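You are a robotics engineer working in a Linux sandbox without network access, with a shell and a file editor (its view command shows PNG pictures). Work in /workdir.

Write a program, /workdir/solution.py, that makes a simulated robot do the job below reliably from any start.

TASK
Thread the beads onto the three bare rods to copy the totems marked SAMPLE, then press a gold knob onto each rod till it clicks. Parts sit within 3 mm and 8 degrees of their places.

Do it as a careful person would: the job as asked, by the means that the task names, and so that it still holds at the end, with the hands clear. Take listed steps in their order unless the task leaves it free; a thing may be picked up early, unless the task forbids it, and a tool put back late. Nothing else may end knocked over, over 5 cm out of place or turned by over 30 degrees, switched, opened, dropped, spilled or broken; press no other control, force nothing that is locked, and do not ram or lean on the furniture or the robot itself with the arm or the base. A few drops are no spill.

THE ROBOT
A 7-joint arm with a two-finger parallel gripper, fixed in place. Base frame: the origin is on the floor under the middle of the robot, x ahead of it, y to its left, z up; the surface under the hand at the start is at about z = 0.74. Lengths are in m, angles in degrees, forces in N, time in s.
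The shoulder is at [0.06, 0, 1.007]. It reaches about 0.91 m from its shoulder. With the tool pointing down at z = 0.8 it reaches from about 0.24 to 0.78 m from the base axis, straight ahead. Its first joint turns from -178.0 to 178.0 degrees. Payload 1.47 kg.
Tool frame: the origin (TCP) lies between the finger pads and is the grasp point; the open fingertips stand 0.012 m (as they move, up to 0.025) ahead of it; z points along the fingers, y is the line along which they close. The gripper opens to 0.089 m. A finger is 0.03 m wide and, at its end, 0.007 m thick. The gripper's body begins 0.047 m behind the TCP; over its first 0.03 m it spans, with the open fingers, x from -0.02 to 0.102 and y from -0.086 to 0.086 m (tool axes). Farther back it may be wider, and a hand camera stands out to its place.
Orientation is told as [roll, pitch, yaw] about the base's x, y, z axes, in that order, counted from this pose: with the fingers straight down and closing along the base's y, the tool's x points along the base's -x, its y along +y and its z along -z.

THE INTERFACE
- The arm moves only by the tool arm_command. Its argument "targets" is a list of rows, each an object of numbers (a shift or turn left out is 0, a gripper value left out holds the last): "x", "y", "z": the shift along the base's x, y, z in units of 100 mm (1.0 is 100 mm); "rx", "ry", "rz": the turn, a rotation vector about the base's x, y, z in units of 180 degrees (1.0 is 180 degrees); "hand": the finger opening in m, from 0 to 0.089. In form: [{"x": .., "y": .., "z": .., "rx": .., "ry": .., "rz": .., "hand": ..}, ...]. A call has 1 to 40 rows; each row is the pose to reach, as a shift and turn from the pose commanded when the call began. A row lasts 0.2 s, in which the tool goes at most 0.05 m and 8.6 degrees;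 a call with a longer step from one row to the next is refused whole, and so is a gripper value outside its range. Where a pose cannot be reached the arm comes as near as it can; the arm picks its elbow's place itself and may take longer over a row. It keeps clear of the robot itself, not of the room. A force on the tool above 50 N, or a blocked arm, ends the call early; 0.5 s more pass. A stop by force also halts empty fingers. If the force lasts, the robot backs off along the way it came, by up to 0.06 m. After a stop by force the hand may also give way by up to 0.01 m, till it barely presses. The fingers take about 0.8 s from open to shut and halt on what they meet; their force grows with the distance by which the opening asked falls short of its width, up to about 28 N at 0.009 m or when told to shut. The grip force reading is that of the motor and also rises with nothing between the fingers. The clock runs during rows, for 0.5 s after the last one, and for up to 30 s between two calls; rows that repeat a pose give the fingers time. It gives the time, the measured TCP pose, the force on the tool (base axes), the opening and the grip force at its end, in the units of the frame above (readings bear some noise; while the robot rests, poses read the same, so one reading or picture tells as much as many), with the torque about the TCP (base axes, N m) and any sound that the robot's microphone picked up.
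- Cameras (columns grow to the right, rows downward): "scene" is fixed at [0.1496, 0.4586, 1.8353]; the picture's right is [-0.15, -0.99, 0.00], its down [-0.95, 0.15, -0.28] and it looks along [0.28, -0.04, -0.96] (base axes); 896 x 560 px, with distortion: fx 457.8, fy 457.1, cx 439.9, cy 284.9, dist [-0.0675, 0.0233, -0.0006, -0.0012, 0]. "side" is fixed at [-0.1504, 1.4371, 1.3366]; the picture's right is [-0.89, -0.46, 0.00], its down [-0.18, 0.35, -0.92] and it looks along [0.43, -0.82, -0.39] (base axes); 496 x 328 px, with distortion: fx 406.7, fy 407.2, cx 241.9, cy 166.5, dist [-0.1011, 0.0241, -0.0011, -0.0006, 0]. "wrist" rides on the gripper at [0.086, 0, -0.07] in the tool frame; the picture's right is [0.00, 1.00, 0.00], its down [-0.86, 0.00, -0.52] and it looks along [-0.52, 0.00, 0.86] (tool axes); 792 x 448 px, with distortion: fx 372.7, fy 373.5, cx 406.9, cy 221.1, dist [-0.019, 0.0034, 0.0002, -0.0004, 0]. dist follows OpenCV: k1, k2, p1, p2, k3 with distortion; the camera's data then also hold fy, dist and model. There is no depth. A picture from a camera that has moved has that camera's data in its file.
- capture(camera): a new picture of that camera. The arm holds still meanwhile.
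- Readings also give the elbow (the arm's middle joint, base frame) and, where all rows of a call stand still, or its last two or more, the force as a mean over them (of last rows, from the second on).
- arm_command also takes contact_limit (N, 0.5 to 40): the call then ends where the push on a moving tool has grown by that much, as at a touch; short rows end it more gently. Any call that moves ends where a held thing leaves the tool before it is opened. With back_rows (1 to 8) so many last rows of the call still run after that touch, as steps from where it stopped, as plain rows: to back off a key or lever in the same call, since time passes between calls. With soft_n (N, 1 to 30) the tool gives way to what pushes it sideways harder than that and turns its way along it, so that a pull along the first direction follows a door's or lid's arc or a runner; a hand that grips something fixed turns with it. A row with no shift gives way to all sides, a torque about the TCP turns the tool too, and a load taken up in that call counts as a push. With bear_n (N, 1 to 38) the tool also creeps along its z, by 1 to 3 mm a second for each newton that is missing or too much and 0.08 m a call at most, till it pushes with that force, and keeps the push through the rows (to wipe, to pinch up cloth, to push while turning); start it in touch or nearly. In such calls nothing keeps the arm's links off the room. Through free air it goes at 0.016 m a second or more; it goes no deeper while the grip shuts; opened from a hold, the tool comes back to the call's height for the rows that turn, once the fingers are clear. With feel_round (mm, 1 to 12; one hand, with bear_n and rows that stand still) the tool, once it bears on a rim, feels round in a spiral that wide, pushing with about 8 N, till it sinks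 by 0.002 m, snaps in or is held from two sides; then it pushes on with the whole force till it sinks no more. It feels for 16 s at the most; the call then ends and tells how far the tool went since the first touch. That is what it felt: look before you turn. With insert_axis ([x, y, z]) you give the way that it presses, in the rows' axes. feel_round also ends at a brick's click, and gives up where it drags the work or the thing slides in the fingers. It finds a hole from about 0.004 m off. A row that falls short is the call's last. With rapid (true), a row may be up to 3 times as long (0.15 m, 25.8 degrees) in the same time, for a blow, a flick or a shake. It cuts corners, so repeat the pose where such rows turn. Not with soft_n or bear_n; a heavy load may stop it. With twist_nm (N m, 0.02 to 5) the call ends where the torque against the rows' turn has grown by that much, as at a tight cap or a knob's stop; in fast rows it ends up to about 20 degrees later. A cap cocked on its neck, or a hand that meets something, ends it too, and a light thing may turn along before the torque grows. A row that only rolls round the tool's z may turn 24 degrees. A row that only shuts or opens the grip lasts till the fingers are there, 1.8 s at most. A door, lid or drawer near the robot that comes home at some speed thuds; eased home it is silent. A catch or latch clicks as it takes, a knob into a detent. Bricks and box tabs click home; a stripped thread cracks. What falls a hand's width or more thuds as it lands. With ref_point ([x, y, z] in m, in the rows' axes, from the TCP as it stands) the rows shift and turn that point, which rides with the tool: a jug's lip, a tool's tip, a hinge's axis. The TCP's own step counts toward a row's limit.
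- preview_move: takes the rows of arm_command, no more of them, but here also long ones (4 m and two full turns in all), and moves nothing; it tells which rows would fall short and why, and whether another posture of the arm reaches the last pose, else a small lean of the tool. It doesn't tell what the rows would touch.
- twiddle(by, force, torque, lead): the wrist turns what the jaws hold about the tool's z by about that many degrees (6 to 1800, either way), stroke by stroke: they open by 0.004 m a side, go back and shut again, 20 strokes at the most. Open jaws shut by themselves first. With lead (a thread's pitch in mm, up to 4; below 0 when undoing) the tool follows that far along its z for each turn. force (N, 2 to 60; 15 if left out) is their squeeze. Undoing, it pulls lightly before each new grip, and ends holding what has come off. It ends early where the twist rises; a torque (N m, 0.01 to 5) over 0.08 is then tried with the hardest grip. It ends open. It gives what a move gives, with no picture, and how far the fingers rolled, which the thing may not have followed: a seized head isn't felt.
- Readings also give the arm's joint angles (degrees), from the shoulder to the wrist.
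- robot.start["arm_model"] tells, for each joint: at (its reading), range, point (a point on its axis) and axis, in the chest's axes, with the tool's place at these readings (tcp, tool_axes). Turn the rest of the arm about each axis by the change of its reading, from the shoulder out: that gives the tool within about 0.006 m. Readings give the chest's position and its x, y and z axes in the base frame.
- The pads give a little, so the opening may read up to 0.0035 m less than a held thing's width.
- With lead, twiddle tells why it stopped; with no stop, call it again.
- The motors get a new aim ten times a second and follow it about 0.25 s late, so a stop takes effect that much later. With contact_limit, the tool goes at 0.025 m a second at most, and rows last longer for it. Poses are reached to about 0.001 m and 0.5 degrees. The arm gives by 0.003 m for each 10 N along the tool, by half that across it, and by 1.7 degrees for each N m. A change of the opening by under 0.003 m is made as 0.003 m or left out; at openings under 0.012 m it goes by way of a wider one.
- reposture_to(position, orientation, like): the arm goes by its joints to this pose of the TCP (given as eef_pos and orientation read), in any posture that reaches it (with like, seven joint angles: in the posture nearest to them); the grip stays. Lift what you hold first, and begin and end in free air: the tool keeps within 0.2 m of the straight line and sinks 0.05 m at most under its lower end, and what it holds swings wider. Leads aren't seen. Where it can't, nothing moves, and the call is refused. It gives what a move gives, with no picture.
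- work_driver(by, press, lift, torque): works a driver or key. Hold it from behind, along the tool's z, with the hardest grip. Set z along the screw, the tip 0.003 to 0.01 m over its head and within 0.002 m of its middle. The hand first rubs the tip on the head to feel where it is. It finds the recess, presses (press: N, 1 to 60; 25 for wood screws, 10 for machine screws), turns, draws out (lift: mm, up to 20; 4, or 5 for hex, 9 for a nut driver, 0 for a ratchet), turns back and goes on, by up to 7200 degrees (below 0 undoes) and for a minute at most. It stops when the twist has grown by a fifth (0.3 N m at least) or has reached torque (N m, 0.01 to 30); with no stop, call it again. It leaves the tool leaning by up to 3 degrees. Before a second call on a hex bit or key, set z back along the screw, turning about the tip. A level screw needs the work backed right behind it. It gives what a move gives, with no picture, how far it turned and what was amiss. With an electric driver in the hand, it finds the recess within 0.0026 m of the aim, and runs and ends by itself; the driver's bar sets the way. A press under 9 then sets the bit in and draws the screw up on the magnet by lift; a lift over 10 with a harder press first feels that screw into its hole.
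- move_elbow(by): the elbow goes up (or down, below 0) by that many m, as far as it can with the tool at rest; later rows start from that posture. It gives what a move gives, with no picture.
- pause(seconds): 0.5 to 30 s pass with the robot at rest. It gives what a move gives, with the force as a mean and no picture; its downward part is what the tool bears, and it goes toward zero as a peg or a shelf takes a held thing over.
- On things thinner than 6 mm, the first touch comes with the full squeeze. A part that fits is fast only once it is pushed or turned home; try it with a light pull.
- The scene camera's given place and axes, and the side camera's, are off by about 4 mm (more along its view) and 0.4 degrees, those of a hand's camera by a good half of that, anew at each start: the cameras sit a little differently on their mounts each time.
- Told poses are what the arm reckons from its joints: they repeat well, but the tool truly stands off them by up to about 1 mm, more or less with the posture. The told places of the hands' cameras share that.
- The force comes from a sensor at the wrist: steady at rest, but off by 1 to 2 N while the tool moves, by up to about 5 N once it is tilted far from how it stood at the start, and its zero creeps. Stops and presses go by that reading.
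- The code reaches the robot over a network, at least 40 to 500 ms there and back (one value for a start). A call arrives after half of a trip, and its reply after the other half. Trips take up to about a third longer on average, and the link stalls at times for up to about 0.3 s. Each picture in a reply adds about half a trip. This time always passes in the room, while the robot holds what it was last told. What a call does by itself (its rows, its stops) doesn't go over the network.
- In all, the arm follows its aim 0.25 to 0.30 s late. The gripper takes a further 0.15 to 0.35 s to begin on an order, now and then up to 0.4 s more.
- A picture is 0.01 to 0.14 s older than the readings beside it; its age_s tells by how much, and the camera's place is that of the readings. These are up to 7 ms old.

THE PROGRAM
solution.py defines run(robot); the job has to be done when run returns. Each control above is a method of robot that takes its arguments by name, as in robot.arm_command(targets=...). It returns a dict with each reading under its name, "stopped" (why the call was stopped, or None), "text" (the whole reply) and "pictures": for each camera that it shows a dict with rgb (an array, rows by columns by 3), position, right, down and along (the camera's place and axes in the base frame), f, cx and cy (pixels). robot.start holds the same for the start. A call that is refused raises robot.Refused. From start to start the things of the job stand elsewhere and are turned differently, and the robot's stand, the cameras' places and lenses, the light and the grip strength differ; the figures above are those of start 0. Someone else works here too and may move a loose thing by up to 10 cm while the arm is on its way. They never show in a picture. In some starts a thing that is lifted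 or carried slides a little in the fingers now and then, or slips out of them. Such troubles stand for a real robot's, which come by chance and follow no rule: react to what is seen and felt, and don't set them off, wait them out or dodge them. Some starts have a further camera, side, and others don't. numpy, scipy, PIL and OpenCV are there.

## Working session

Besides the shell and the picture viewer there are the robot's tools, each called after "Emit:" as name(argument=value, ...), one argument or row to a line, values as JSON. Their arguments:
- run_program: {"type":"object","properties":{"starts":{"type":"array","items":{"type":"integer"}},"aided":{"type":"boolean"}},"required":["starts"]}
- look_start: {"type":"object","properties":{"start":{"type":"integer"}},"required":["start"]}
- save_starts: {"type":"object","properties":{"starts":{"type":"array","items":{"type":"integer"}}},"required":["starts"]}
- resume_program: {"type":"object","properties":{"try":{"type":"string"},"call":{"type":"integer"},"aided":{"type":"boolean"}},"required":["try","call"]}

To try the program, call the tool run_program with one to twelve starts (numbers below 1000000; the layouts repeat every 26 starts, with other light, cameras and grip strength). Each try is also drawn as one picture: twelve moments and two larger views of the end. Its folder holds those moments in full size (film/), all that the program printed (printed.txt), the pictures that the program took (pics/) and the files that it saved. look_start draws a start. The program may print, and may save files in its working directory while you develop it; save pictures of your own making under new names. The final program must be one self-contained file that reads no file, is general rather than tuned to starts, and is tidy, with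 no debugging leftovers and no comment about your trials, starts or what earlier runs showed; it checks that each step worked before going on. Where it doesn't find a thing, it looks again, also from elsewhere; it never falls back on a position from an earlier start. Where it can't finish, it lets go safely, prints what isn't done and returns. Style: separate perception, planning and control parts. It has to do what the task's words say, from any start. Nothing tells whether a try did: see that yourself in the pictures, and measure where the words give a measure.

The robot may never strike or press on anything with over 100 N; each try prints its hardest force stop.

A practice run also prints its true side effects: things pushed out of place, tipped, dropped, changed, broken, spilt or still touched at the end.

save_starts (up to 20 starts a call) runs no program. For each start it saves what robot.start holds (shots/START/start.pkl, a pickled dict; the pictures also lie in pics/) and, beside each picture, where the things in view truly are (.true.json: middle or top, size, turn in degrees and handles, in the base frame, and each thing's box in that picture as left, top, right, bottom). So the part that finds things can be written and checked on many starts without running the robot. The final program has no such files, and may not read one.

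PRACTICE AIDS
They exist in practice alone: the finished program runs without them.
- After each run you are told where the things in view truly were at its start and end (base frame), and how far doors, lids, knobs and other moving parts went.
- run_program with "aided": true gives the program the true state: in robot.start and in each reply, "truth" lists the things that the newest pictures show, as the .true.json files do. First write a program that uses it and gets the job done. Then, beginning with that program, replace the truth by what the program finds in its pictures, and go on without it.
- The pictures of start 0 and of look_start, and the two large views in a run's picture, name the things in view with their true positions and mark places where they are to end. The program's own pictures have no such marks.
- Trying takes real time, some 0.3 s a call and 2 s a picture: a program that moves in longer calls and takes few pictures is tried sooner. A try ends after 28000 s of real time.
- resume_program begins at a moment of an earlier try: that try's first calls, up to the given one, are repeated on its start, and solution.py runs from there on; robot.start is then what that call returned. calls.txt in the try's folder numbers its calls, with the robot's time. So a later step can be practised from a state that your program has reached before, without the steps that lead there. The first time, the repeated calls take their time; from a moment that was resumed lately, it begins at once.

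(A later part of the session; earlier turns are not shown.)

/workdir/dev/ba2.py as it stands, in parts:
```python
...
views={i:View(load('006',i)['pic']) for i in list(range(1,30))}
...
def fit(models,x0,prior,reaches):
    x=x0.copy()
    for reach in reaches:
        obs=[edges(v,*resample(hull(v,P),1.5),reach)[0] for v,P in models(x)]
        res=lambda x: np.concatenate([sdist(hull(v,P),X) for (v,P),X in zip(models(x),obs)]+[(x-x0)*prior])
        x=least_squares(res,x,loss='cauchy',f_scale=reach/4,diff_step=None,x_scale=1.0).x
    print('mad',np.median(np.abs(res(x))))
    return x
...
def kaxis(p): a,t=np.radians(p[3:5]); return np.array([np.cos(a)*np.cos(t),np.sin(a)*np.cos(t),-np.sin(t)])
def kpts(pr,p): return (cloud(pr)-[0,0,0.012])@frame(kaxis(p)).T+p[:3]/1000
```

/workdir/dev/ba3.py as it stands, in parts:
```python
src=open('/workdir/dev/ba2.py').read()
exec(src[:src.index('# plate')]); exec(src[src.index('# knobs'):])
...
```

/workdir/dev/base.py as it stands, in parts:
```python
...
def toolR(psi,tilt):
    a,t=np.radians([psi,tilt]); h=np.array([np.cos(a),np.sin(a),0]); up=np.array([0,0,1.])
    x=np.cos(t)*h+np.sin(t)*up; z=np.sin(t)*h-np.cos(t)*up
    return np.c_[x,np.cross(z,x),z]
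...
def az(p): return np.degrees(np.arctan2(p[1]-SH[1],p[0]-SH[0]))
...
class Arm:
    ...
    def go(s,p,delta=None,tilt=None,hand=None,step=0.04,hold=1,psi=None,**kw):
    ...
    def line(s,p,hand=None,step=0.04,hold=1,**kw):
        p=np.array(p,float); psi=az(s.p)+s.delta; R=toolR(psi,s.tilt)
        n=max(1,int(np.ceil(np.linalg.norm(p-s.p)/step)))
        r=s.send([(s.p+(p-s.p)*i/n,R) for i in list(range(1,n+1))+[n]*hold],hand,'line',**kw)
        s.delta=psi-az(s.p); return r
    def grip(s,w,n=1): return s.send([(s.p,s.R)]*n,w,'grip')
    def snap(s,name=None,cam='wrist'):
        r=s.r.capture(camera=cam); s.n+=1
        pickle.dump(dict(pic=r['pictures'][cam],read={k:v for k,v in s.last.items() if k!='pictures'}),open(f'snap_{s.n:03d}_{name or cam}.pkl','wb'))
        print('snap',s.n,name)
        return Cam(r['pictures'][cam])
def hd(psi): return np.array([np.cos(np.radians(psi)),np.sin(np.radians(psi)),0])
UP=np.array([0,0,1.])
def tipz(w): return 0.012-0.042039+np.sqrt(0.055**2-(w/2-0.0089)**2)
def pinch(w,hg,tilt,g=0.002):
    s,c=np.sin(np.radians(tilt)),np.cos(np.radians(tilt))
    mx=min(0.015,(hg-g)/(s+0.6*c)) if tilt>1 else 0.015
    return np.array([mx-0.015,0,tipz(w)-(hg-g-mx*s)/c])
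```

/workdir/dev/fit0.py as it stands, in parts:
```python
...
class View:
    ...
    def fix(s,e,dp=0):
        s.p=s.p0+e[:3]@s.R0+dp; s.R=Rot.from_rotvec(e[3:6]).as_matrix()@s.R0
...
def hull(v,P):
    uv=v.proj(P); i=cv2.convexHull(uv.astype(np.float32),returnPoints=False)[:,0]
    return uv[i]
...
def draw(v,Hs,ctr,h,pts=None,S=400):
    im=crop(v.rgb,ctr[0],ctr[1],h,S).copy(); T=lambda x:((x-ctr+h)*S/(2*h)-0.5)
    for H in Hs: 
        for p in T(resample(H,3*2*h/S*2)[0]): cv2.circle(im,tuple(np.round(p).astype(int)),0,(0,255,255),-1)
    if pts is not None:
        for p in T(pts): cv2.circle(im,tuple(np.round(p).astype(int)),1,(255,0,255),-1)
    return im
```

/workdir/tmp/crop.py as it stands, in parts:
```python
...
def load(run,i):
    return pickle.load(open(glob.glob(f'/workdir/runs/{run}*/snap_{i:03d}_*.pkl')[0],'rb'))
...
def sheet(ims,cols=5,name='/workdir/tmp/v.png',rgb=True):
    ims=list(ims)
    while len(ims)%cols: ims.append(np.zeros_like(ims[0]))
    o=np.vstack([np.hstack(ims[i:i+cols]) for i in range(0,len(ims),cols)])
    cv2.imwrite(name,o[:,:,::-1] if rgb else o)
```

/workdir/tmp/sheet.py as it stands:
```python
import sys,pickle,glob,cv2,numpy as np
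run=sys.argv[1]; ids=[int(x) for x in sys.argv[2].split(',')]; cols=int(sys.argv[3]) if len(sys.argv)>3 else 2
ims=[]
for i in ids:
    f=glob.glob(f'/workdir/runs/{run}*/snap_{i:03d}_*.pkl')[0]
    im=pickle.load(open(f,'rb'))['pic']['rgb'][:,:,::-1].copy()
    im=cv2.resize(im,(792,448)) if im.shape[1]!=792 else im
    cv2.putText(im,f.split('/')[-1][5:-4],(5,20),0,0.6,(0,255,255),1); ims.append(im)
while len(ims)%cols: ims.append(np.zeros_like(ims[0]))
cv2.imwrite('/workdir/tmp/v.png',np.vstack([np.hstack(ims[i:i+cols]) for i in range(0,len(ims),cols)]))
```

View /workdir/tmp/v.png

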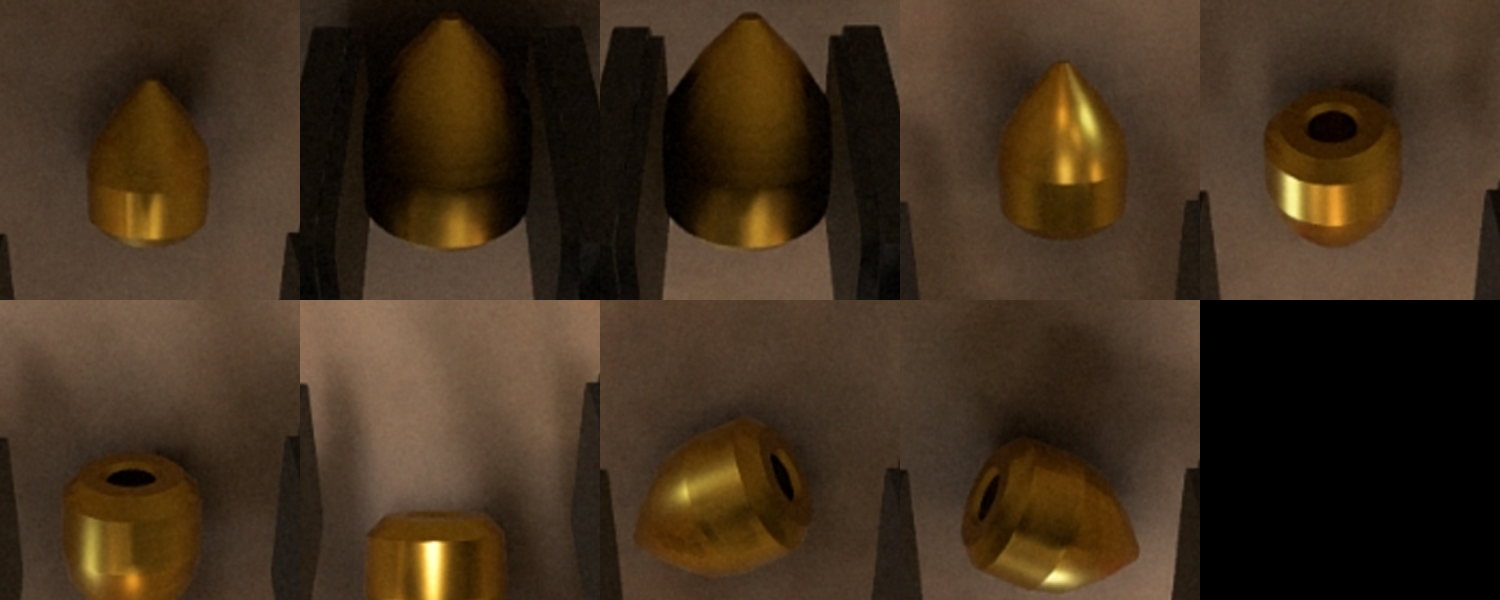

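```bash
cd /workdir; cat > dev/ba4.py <<'E'
src=open('/workdir/dev/ba2.py').read()
exec(src[:src.index('# plate')]); exec(src[src.index('# knobs'):])
V8={i:View(load('008',i)['pic']) for i in range(1,10)}
for v in V8.values(): v.fix(e)
def kprof(q): return [(q[0],0),(q[1],q[2]),(q[3],11),(q[4],14),(q[5],17),(q[6],20),(q[7],23),(q[8],26),(q[9],29),(q[10],q[11])]
q0=np.array([9.5,11.8,2.2,12,12.3,11.8,10.3,8.3,6,3.5,1,32,4.2,1.2]); n=len(q0)
groups=[[V8[i] for i in (4,5,6,7,8,9)],[views[10],views[11],V8[1]],[views[8],views[9]],[views[1],views[3]]]
x0=np.r_[q0,550,400,752,-106,0, 655.3,382.7,752.3,41,0, 688.6,242.6,752,76,0, 573.7,51.1,752.5,-156,0]
def m(x,hole=True):
    out=[]
    for k,g in enumerate(groups):
        p=x[n+5*k:n+5+5*k]
        for v in g:
            out.append((v,kpts(kprof(x),p)))
            p0=x0[n+5*k:n+5+5*k]; d=p0[:3]/1000-v.p
            if hole and d@kaxis(p0)/np.linalg.norm(d)>0.6: out.append((v,kpts([(x[12],x[13])],p)))
    return out
x=fit(lambda x:m(x,False),x0,np.r_[np.ones(n)*5,np.ones(20)*0.03],(10,6,4))
x=fit(m,x,np.r_[np.ones(n)*0.7,np.ones(20)*0.03],(4,3,2,2,2))
print(np.array(kprof(x)).round(2).tolist(),x[12:14],x[n:].reshape(-1,5))
ims=[]
for v,P in m(x): h=hull(v,P); ims.append(draw(v,[h],h.mean(0),max(25,np.ptp(h,axis=0).max()*0.6),S=260))
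sheet(ims,6)
E
python3 dev/ba4.py
```

```text
mad 0.34340698632661315
mad 0.2703968680202138
[[8.97, 0.0], [11.89, 3.05], [12.31, 11.0], [12.12, 14.0], [11.63, 17.0], [10.11, 20.0], [8.11, 23.0], [5.88, 26.0], [3.01, 29.0], [-1.33, 30.82]] [4.2 1.2] [[ 547.31  399.68  752.56 -105.8     9.04]
 [ 655.23  382.47  752.26   39.93    8.48]
 [ 688.43  242.18  752.26   77.19   10.9 ]
 [ 573.94   51.25  752.63 -153.85   14.56]]
```

View /workdir/tmp/v.png

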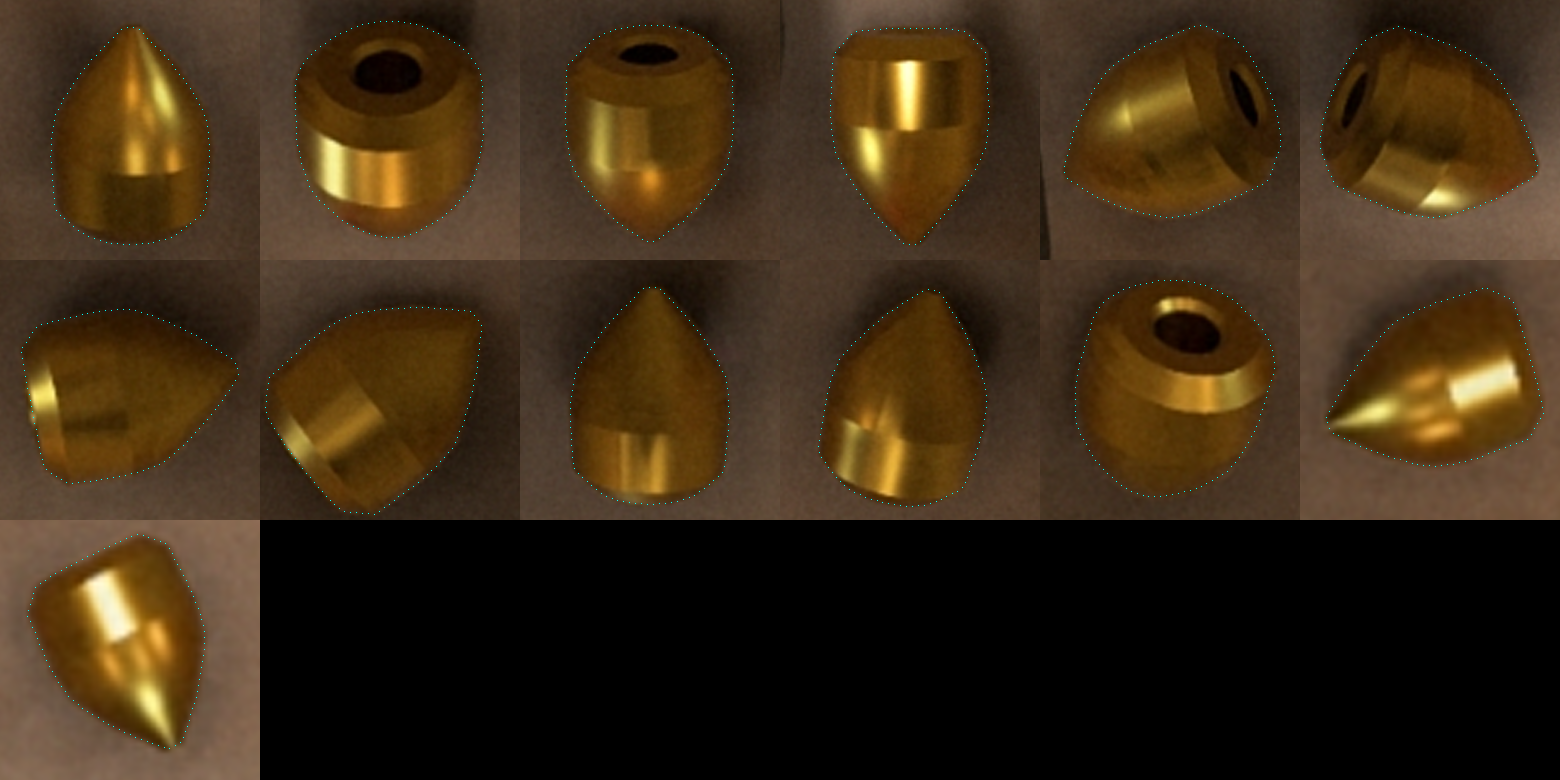

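```bash
cd /workdir; cat dev/base.py > solution.py; cat >> solution.py <<'E'

def run(robot):
    a=Arm(robot); a.delta=74.2-az(a.p); a.tilt=50
    k=np.array([0.5473,0.3997,0.7525]); d=np.cos(0.157)*hd(74.2)+np.sin(0.157)*UP
    g=k+d*0.001; c=pinch(0.024,0.0125,50); print(c)
    p=g-toolR(74.2,50)@c
    a.line(p+UP*0.02); a.line(p,step=0.004,contact_limit=5); a.grip(0); a.snap('held')
    a.line(p+UP*0.05); a.snap('held')
    a.go([0.5,0.3,0.98],tilt=0,delta=90)
    psi=143; R=toolR(psi,-49); tip=np.array([0.4803,0.1355,0.894]); top=tip+UP*0.011-R@c
    a.go(top+UP*0.04,psi=psi,tilt=-49); a.snap('over')
    a.line(top+UP*0.01); a.snap('over')
    a.line(top+UP*0.003); a.snap('over')
    for lim in (6,12,20,30):
        r=a.line(top-UP*0.02,step=0.001,contact_limit=lim); print('depth',(top[2]-a.p[2])*1000); a.snap('in')
        if 'heard' in r: break
        if lim==12 and False: break
    a.grip(0.04); a.snap('open'); a.line(a.p-R[:,2]*0.04); a.snap('back')
E
```

```text
(no output)
```

Emit:
resume_program(
  try="008_start21",
  call=25,
)

```text
start 21: the program ran to its end; ended at 73 s after 25 calls; force stops 0; side effects: none; picture: runs/009_start21/film.png
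truly, at the start (base frame, m): totem base middle [0.48, 0.05, 0.829], turned -90.0 degrees; green bell bead middle [0.341, 0.067, 0.752], turned -14.0 degrees; white ball bead middle [0.406, -0.146, 0.756], turned -45.0 degrees; pink disc bead middle [0.308, -0.013, 0.746], turned -117.0 degrees; yellow barrel bead middle [0.56, -0.045, 0.754], turned -125.0 degrees; blue diamond bead middle [0.398, -0.026, 0.752], turned 9.0 degrees; blue bell bead middle [0.328, 0.309, 0.752], turned -37.0 degrees; yellow disc bead middle [0.806, -0.16, 0.746], turned -79.0 degrees; red ball bead middle [0.495, 0.318, 0.756], turned -48.0 degrees; white disc bead middle [0.321, 0.455, 0.746], turned 133.0 degrees; green barrel bead middle [0.39, 0.166, 0.754], turned -172.0 degrees; pink diamond bead middle [0.543, -0.23, 0.752], turned -75.0 degrees; blue disc bead middle [0.691, -0.153, 0.746], turned -21.0 degrees; orange bell bead middle [0.273, -0.242, 0.752], turned -99.0 degrees; blue barrel bead middle [0.392, 0.508, 0.754], turned -89.0 degrees; white diamond bead middle [0.313, -0.167, 0.752], turned -80.0 degrees
truly, at the end (base frame, m): totem base middle [0.48, 0.05, 0.829], turned -90.0 degrees; green bell bead middle [0.341, 0.067, 0.752], turned -14.0 degrees; white ball bead middle [0.406, -0.146, 0.756], turned -45.0 degrees; pink disc bead middle [0.308, -0.013, 0.746], turned -117.0 degrees; yellow barrel bead middle [0.56, -0.045, 0.754], turned -125.0 degrees; blue diamond bead middle [0.398, -0.026, 0.752], turned 9.0 degrees; blue bell bead middle [0.328, 0.309, 0.752], turned -37.0 degrees; yellow disc bead middle [0.806, -0.16, 0.746], turned -79.0 degrees; red ball bead middle [0.495, 0.318, 0.756], turned -48.0 degrees; white disc bead middle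 [0.321, 0.455, 0.746], turned 133.0 degrees; green barrel bead middle [0.39, 0.166, 0.754], turned -172.0 degrees; pink diamond bead middle [0.543, -0.23, 0.752], turned -75.0 degrees; blue disc bead middle [0.691, -0.153, 0.746], turned -21.0 degrees; orange bell bead middle [0.273, -0.242, 0.752], turned -99.0 degrees; blue barrel bead middle [0.392, 0.508, 0.754], turned -89.0 degrees; white diamond bead middle [0.313, -0.167, 0.752], turned -80.0 degrees
1] w 0.0396 0.0 t 46.0  
line [0.5451, 0.3898, 0.7696] e [ 0.5 -0.2 -0. ] [0.1 0.2 0. ] q [  -9   51   52  110   83    1 -139] F [-0.5, -0.4, 0.2] T [-0.08, -0.07, -0.11] w 0.0396 0.1 t 47.8  
grip [0.5451, 0.3898, 0.7696] e [0. 0. 0.] [-0.1  0.   0. ] q [  -9   51   52  110   83    1 -139] F [-0.4, -0.3, 0.2] T [-0.09, -0.07, -0.11] w 0.0248 28.3 t 49.0  
snap 1 held
line [0.544, 0.3901, 0.8194] e [-0.6  0.1 -0.2] [-0.  -0.1  0. ] q [  -9   41   51  114   77    6 -126] F [-0.5, -0.3, -0.1] T [-0.08, -0.08, -0.09] w 0.0248 28.0 t 50.4  
snap 2 held
go [0.5006, 0.3, 0.98] e [0.6 0.  0. ] [ 0.  -0.4 -0.2] q [ 16  12  21 101  -5  68 -86] F [-0.2, 0.0, -0.2] T [0.01, -0.02, 0.0] w 0.0248 27.9 t 53.3  
go [0.4648, 0.1473, 0.9537] e [-0.7  0.7  0.4] [ 0.   0.1 -0.1] q [ 16 -13  22 143 -58  52 -66] F [-0.4, 0.3, -0.9] T [-0.09, -0.07, -0.01] w 0.0248 27.9 t 55.5  
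snap 3 over
line [0.4659, 0.1465, 0.9224] e [ 0.4 -0.1 -0.9] [-0.2 -0.  -0.1] q [ 16  -9  22 144 -64  50 -60] F [-0.2, 0.4, -0.8] T [-0.1, -0.06, -0.02] w 0.0248 27.3 t 56.6  
snap 4 over
line [0.4651, 0.1462, 0.9169] e [-0.4 -0.4  0.6] [-0.2 -0.  -0.1] q [ 16  -8  22 144 -64  50 -58] F [-0.5, 0.2, -0.6] T [-0.07, -0.07, 0.01] w 0.0248 27.7 t 57.8  
snap 5 over
line [0.4659, 0.1464, 0.9018] e [ 0.4 -0.2  8.5] [-0.1 -0.3  0.1] q [ 15  -6  23 144 -67  50 -55] F [-0.5, 0.0, 0.4] T [-0.11, -0.09, -0.01] w 0.0248 27.6 t 62.4 STOP stopped in row 20: the force on the tool changed by as much  
depth 11.489733619266973
snap 6 in
line [0.466, 0.1465, 0.9019] e [ 0.5 -0.1  8.6] [ 0.1  0.1 -0.2] q [ 15  -6  22 144 -67  50 -55] F [-0.7, 0.0, 0.9] T [-0.14, -0.11, -0.02] w 0.0248 28.2 t 64.9 STOP stopped in row 9: the force on the tool changed by as much a 
depth 11.389733619266984
snap 7 in
line [0.466, 0.1463, 0.9002] e [ 0.5 -0.3  6.9] [-0.1 -0.7  0.1] q [ 15  -5  23 144 -68  50 -54] F [-5.1, -3.4, 14.1] T [-0.29, -0.26, -0.09] w 0.0248 28.1 t 67.6  
depth 13.089733619267019
snap 8 in
line [0.4664, 0.1463, 0.8938] e [ 0.9 -0.3  0.5] [ 0.1 -0.1 -0.3] q [ 15  -4  23 144 -68  50 -53] F [-1.2, -4.2, 14.0] T [-0.25, -0.26, -0.04] w 0.0248 27.9 t 69.9  
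depth 19.48973361926698
snap 9 in
grip [0.4662, 0.1463, 0.894] e [-0.2  0.   0.2] [0. 0. 0.] q [ 15  -4  23 144 -68  50 -53] F [-0.8, 0.2, -0.4] T [-0.08, -0.1, 0.03] w 0.0403 0.1 t 71.9  
snap 10 open
line [0.441, 0.165, 0.9121] e [-1.1  0.5 -8.1] [0.1 1.2 0.5] q [ 18  -9  25 145 -60  52 -58] F [-0.3, 0.3, -0.6] T [-0.1, -0.07, -0.02] w 0.0403 0.1 t 73.0  
snap 11 back
```

```bash
cd /workdir; grep -c heard runs/009_start21/printed.txt; python3 tmp/sheet.py 009 2,3,5,6,8,9,10,11
```

```text
0
```

View /workdir/tmp/v.png

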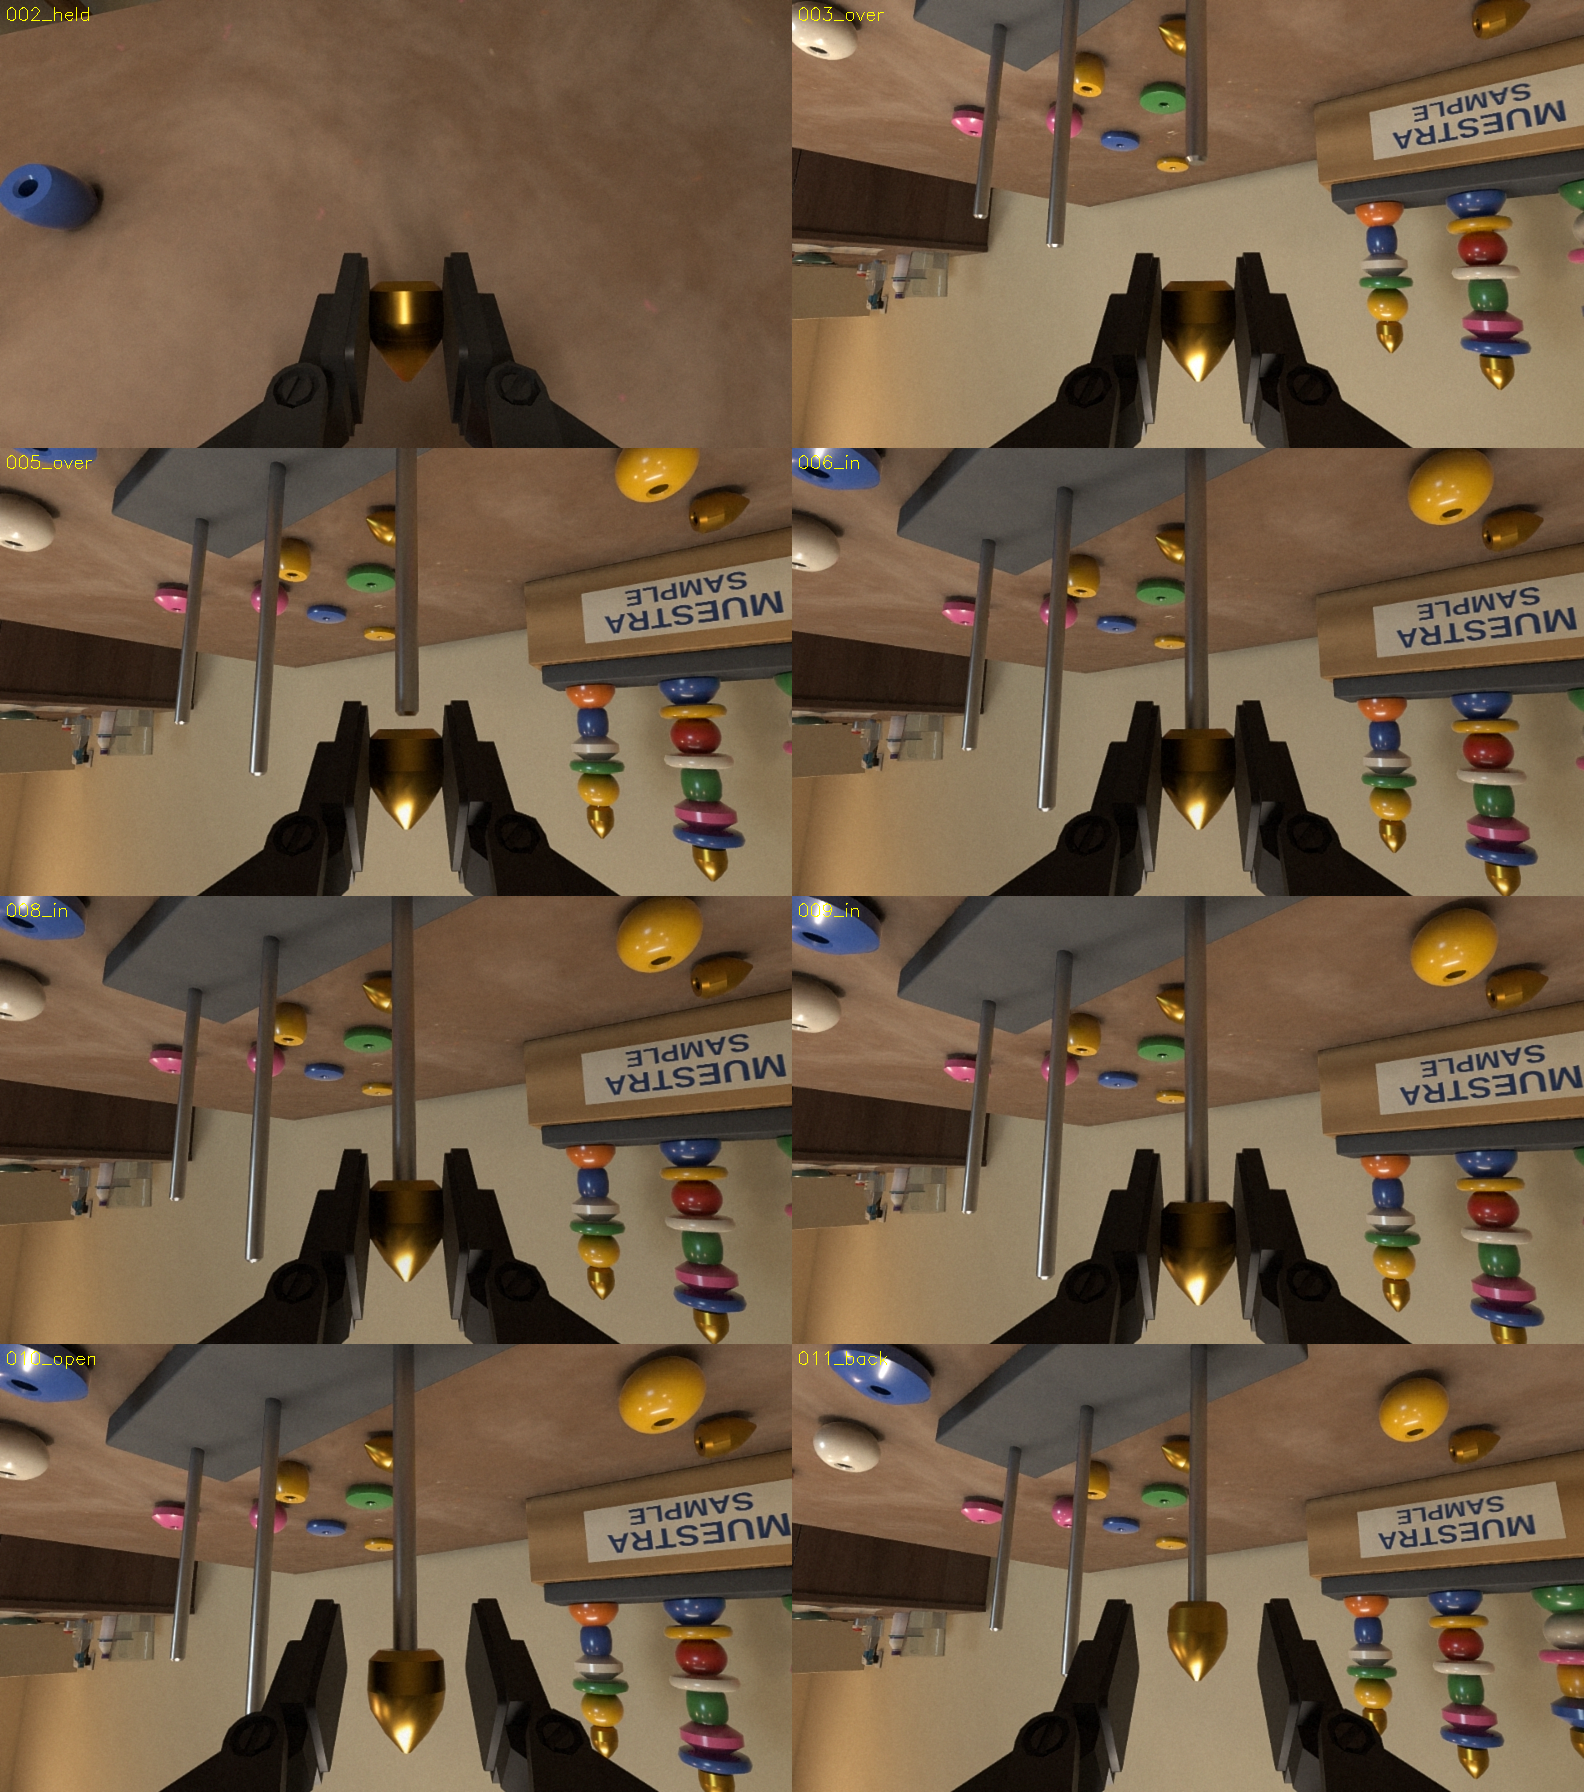

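```bash
cd /workdir; tail -2 runs/009_start21/calls.txt; cat dev/base.py > solution.py; cat >> solution.py <<'E'

def run(robot):
    a=Arm(robot); a.delta=143-az(a.p); a.tilt=-49
    a.line(a.p+UP*0.06)
    psi=90; tilt=0; R=toolR(psi,tilt); tip=np.array([0.4803,0.1355,0.894-0.0113+0.031]); top=tip-R@[0,0,tipz(0)]
    a.go(top+UP*0.04,psi=psi,tilt=tilt,hand=0.0); a.snap('over')
    a.line(top+UP*0.004)
    r=a.line(top-UP*0.005,step=0.0005,contact_limit=3); print('depth',(top[2]-a.p[2])*1000); a.snap('in')
    for i in range(16):
        r=a.line(a.p-UP*0.001); print('depth',(top[2]-a.p[2])*1000)
        if 'heard' in r or r['ft_force'][2]>36: break
    a.snap('in'); print(r['text'])
    for i in range(2):
        r=a.line(a.p-UP*0.001); print('depth',(top[2]-a.p[2])*1000)
    a.line(top+UP*0.04); a.snap('back')
E
```

```text
49 73.0 s arm_command
50 73.1 s capture
```

Emit:
resume_program(
  try="009_start21",
  call=50,
)

```text
start 21: the program ran to its end; ended at 95 s after 21 calls; force stops 0; side effects: none; picture: runs/010_start21/film.png
truly, at the start (base frame, m): totem base middle [0.48, 0.05, 0.829], turned -90.0 degrees; green bell bead middle [0.341, 0.067, 0.752], turned -14.0 degrees; white ball bead middle [0.406, -0.146, 0.756], turned -45.0 degrees; pink disc bead middle [0.308, -0.013, 0.746], turned -117.0 degrees; yellow barrel bead middle [0.56, -0.045, 0.754], turned -125.0 degrees; blue diamond bead middle [0.398, -0.026, 0.752], turned 9.0 degrees; blue bell bead middle [0.328, 0.309, 0.752], turned -37.0 degrees; yellow disc bead middle [0.806, -0.16, 0.746], turned -79.0 degrees; red ball bead middle [0.495, 0.318, 0.756], turned -48.0 degrees; white disc bead middle [0.321, 0.455, 0.746], turned 133.0 degrees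; green barrel bead middle [0.39, 0.166, 0.754], turned -172.0 degrees; pink diamond bead middle [0.543, -0.23, 0.752], turned -75.0 degrees; blue disc bead middle [0.691, -0.153, 0.746], turned -21.0 degrees; orange bell bead middle [0.273, -0.242, 0.752], turned -99.0 degrees; blue barrel bead middle [0.392, 0.508, 0.754], turned -89.0 degrees; white diamond bead middle [0.313, -0.167, 0.752], turned -80.0 degrees
truly, at the end (base frame, m): totem base middle [0.48, 0.05, 0.829], turned -90.0 degrees; green bell bead middle [0.341, 0.067, 0.752], turned -14.0 degrees; white ball bead middle [0.406, -0.146, 0.756], turned -45.0 degrees; pink disc bead middle [0.308, -0.013, 0.746], turned -117.0 degrees; yellow barrel bead middle [0.56, -0.045, 0.754], turned -125.0 degrees; blue diamond bead middle [0.398, -0.026, 0.752], turned 9.0 degrees; blue bell bead middle [0.328, 0.309, 0.752], turned -37.0 degrees; yellow disc bead middle [0.806, -0.16, 0.746], turned -79.0 degrees; red ball bead middle [0.495, 0.318, 0.756], turned -48.0 degrees; white disc bead middle [0.321, 0.455, 0.746], turned 133.0 degrees; green barrel bead middle [0.39, 0.166, 0.754], turned -172.0 degrees; pink diamond bead middle [0.543, -0.23, 0.752], turned -75.0 degrees; blue disc bead middle [0.691, -0.153, 0.746], turned -21.0 degrees; orange bell bead middle [0.273, -0.242, 0.752], turned -99.0 degrees; blue barrel bead middle [0.392, 0.508, 0.754], turned -89.0 degrees; white diamond bead middle [0.313, -0.167, 0.752], turned -80.0 degrees
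depth -0.46386757270866497
line [0.4801, 0.1359, 0.9383] e [0.2 0.  0.9] [-0.2  0.2 -0. ] q [ 10  -3   7 126   0  58 -72] F [-1.7, -0.7, 6.2] T [0.02, 0.01, 0.0] w 0.0 21.9 t 84.8  
depth -0.363867572708676
line [0.4805, 0.1357, 0.9378] e [ 0.4 -0.2  0.5] [ 0.3  0.1 -0. ] q [ 10  -3   7 126   1  58 -73] F [-2.6, -1.1, 7.7] T [-0.03, 0.03, 0.0] w 0.0 22.0 t 85.8  
depth 0.13613242729137998
line [0.4804, 0.1359, 0.9377] e [-0.1  0.2  0.9] [-0.2 -0.2  0.1] q [ 11  -4   7 126   0  57 -72] F [-2.4, -0.9, 9.2] T [-0.05, 0.0, 0.0] w 0.0 22.0 t 86.8  
depth 0.23613242729136896
line [0.4806, 0.136, 0.9375] e [0.2 0.1 0.8] [-0.2 -0.3 -0. ] q [ 11  -4   7 126   0  57 -72] F [-2.3, -1.0, 10.2] T [-0.05, -0.01, 0.0] w 0.0 21.6 t 87.8  
depth 0.43613242729134694
line [0.4812, 0.1361, 0.9375] e [0.6 0.1 1. ] [ 0.4 -0.2 -0. ] q [ 10  -3   7 126   1  57 -73] F [-1.9, -1.2, 10.1] T [-0.03, 0.01, 0.0] w 0.0 21.8 t 88.8  
depth 0.43613242729134694
line [0.4813, 0.1364, 0.9372] e [0.1 0.3 0.7] [-0.1 -0.2 -0. ] q [ 11  -3   7 126   0  57 -72] F [-1.0, -0.9, 11.4] T [-0.05, -0.03, 0.0] w 0.0 21.6 t 89.8  
depth 0.7361324272913139
line [0.4815, 0.1363, 0.9372] e [ 0.2 -0.1  1. ] [-0.   0.3  0.1] q [ 10  -3   7 125   1  58 -73] F [-1.3, -0.2, 13.1] T [0.0, -0.03, -0.01] w 0.0 22.1 t 90.8  
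depth 0.7361324272913139
line [0.4813, 0.1361, 0.9367] e [-0.2 -0.2  0.5] [ 0.  0. -0.] q [ 10  -3   7 126   0  57 -72] F [-6.3, -2.4, 17.0] T [-0.08, 0.1, -0.01] w 0.0 21.9 t 91.8  {'heard': 'snap'}
depth 1.2361324272913699
snap 3 in
clock: 91.8
eef_pos: [0.4813, 0.1361, 0.9367]
orientation: [0.0, 0.0, -90.0]
ft_force: [-6.3, -2.4, 17.0]
torque: [-0.08, 0.1, -0.01]
gripper_width: 0.0
grip_force: 21.9
joint angles: [10.5, -3.1, 7.3, 125.7, 0.4, 57.4, -72.5]
elbow: [0.0939, 0.013, 1.3021]
joints allow a turn about the tool's z of: [240.0, -100.0]
chest position: [-0.0004, -0.0, 1.007]
chest axes: [[1.0, 0.0, 0.0004], [0.0, 1.0, 0.0001], [-0.0004, -0.0001, 1.0]]
heard: snap
line [0.4813, 0.1361, 0.9367] e [0. 0. 1.] [ 0.  0. -0.] q [ 10  -3   7 126   0  57 -72] F [-5.7, -2.2, 16.3] T [-0.07, 0.06, 0.0] w 0.0 21.9 t 93.0  
depth 1.2361324272913699
line [0.4814, 0.1361, 0.9367] e [0.1 0.  1. ] [ 0.  -0.1 -0. ] q [ 10  -3   7 126   0  57 -72] F [-6.5, -2.4, 18.0] T [-0.07, 0.08, -0.01] w 0.0 21.1 t 94.0  
depth 1.2361324272913699
line [0.4785, 0.135, 0.9673] e [ -1.8  -0.5 -10.6] [-0.   0.5 -0. ] q [ 10  -5   7 122   1  63 -73] F [-0.3, -0.2, 0.0] T [0.04, -0.04, 0.0] w 0.0 21.5 t 95.2  
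snap 4 back
```

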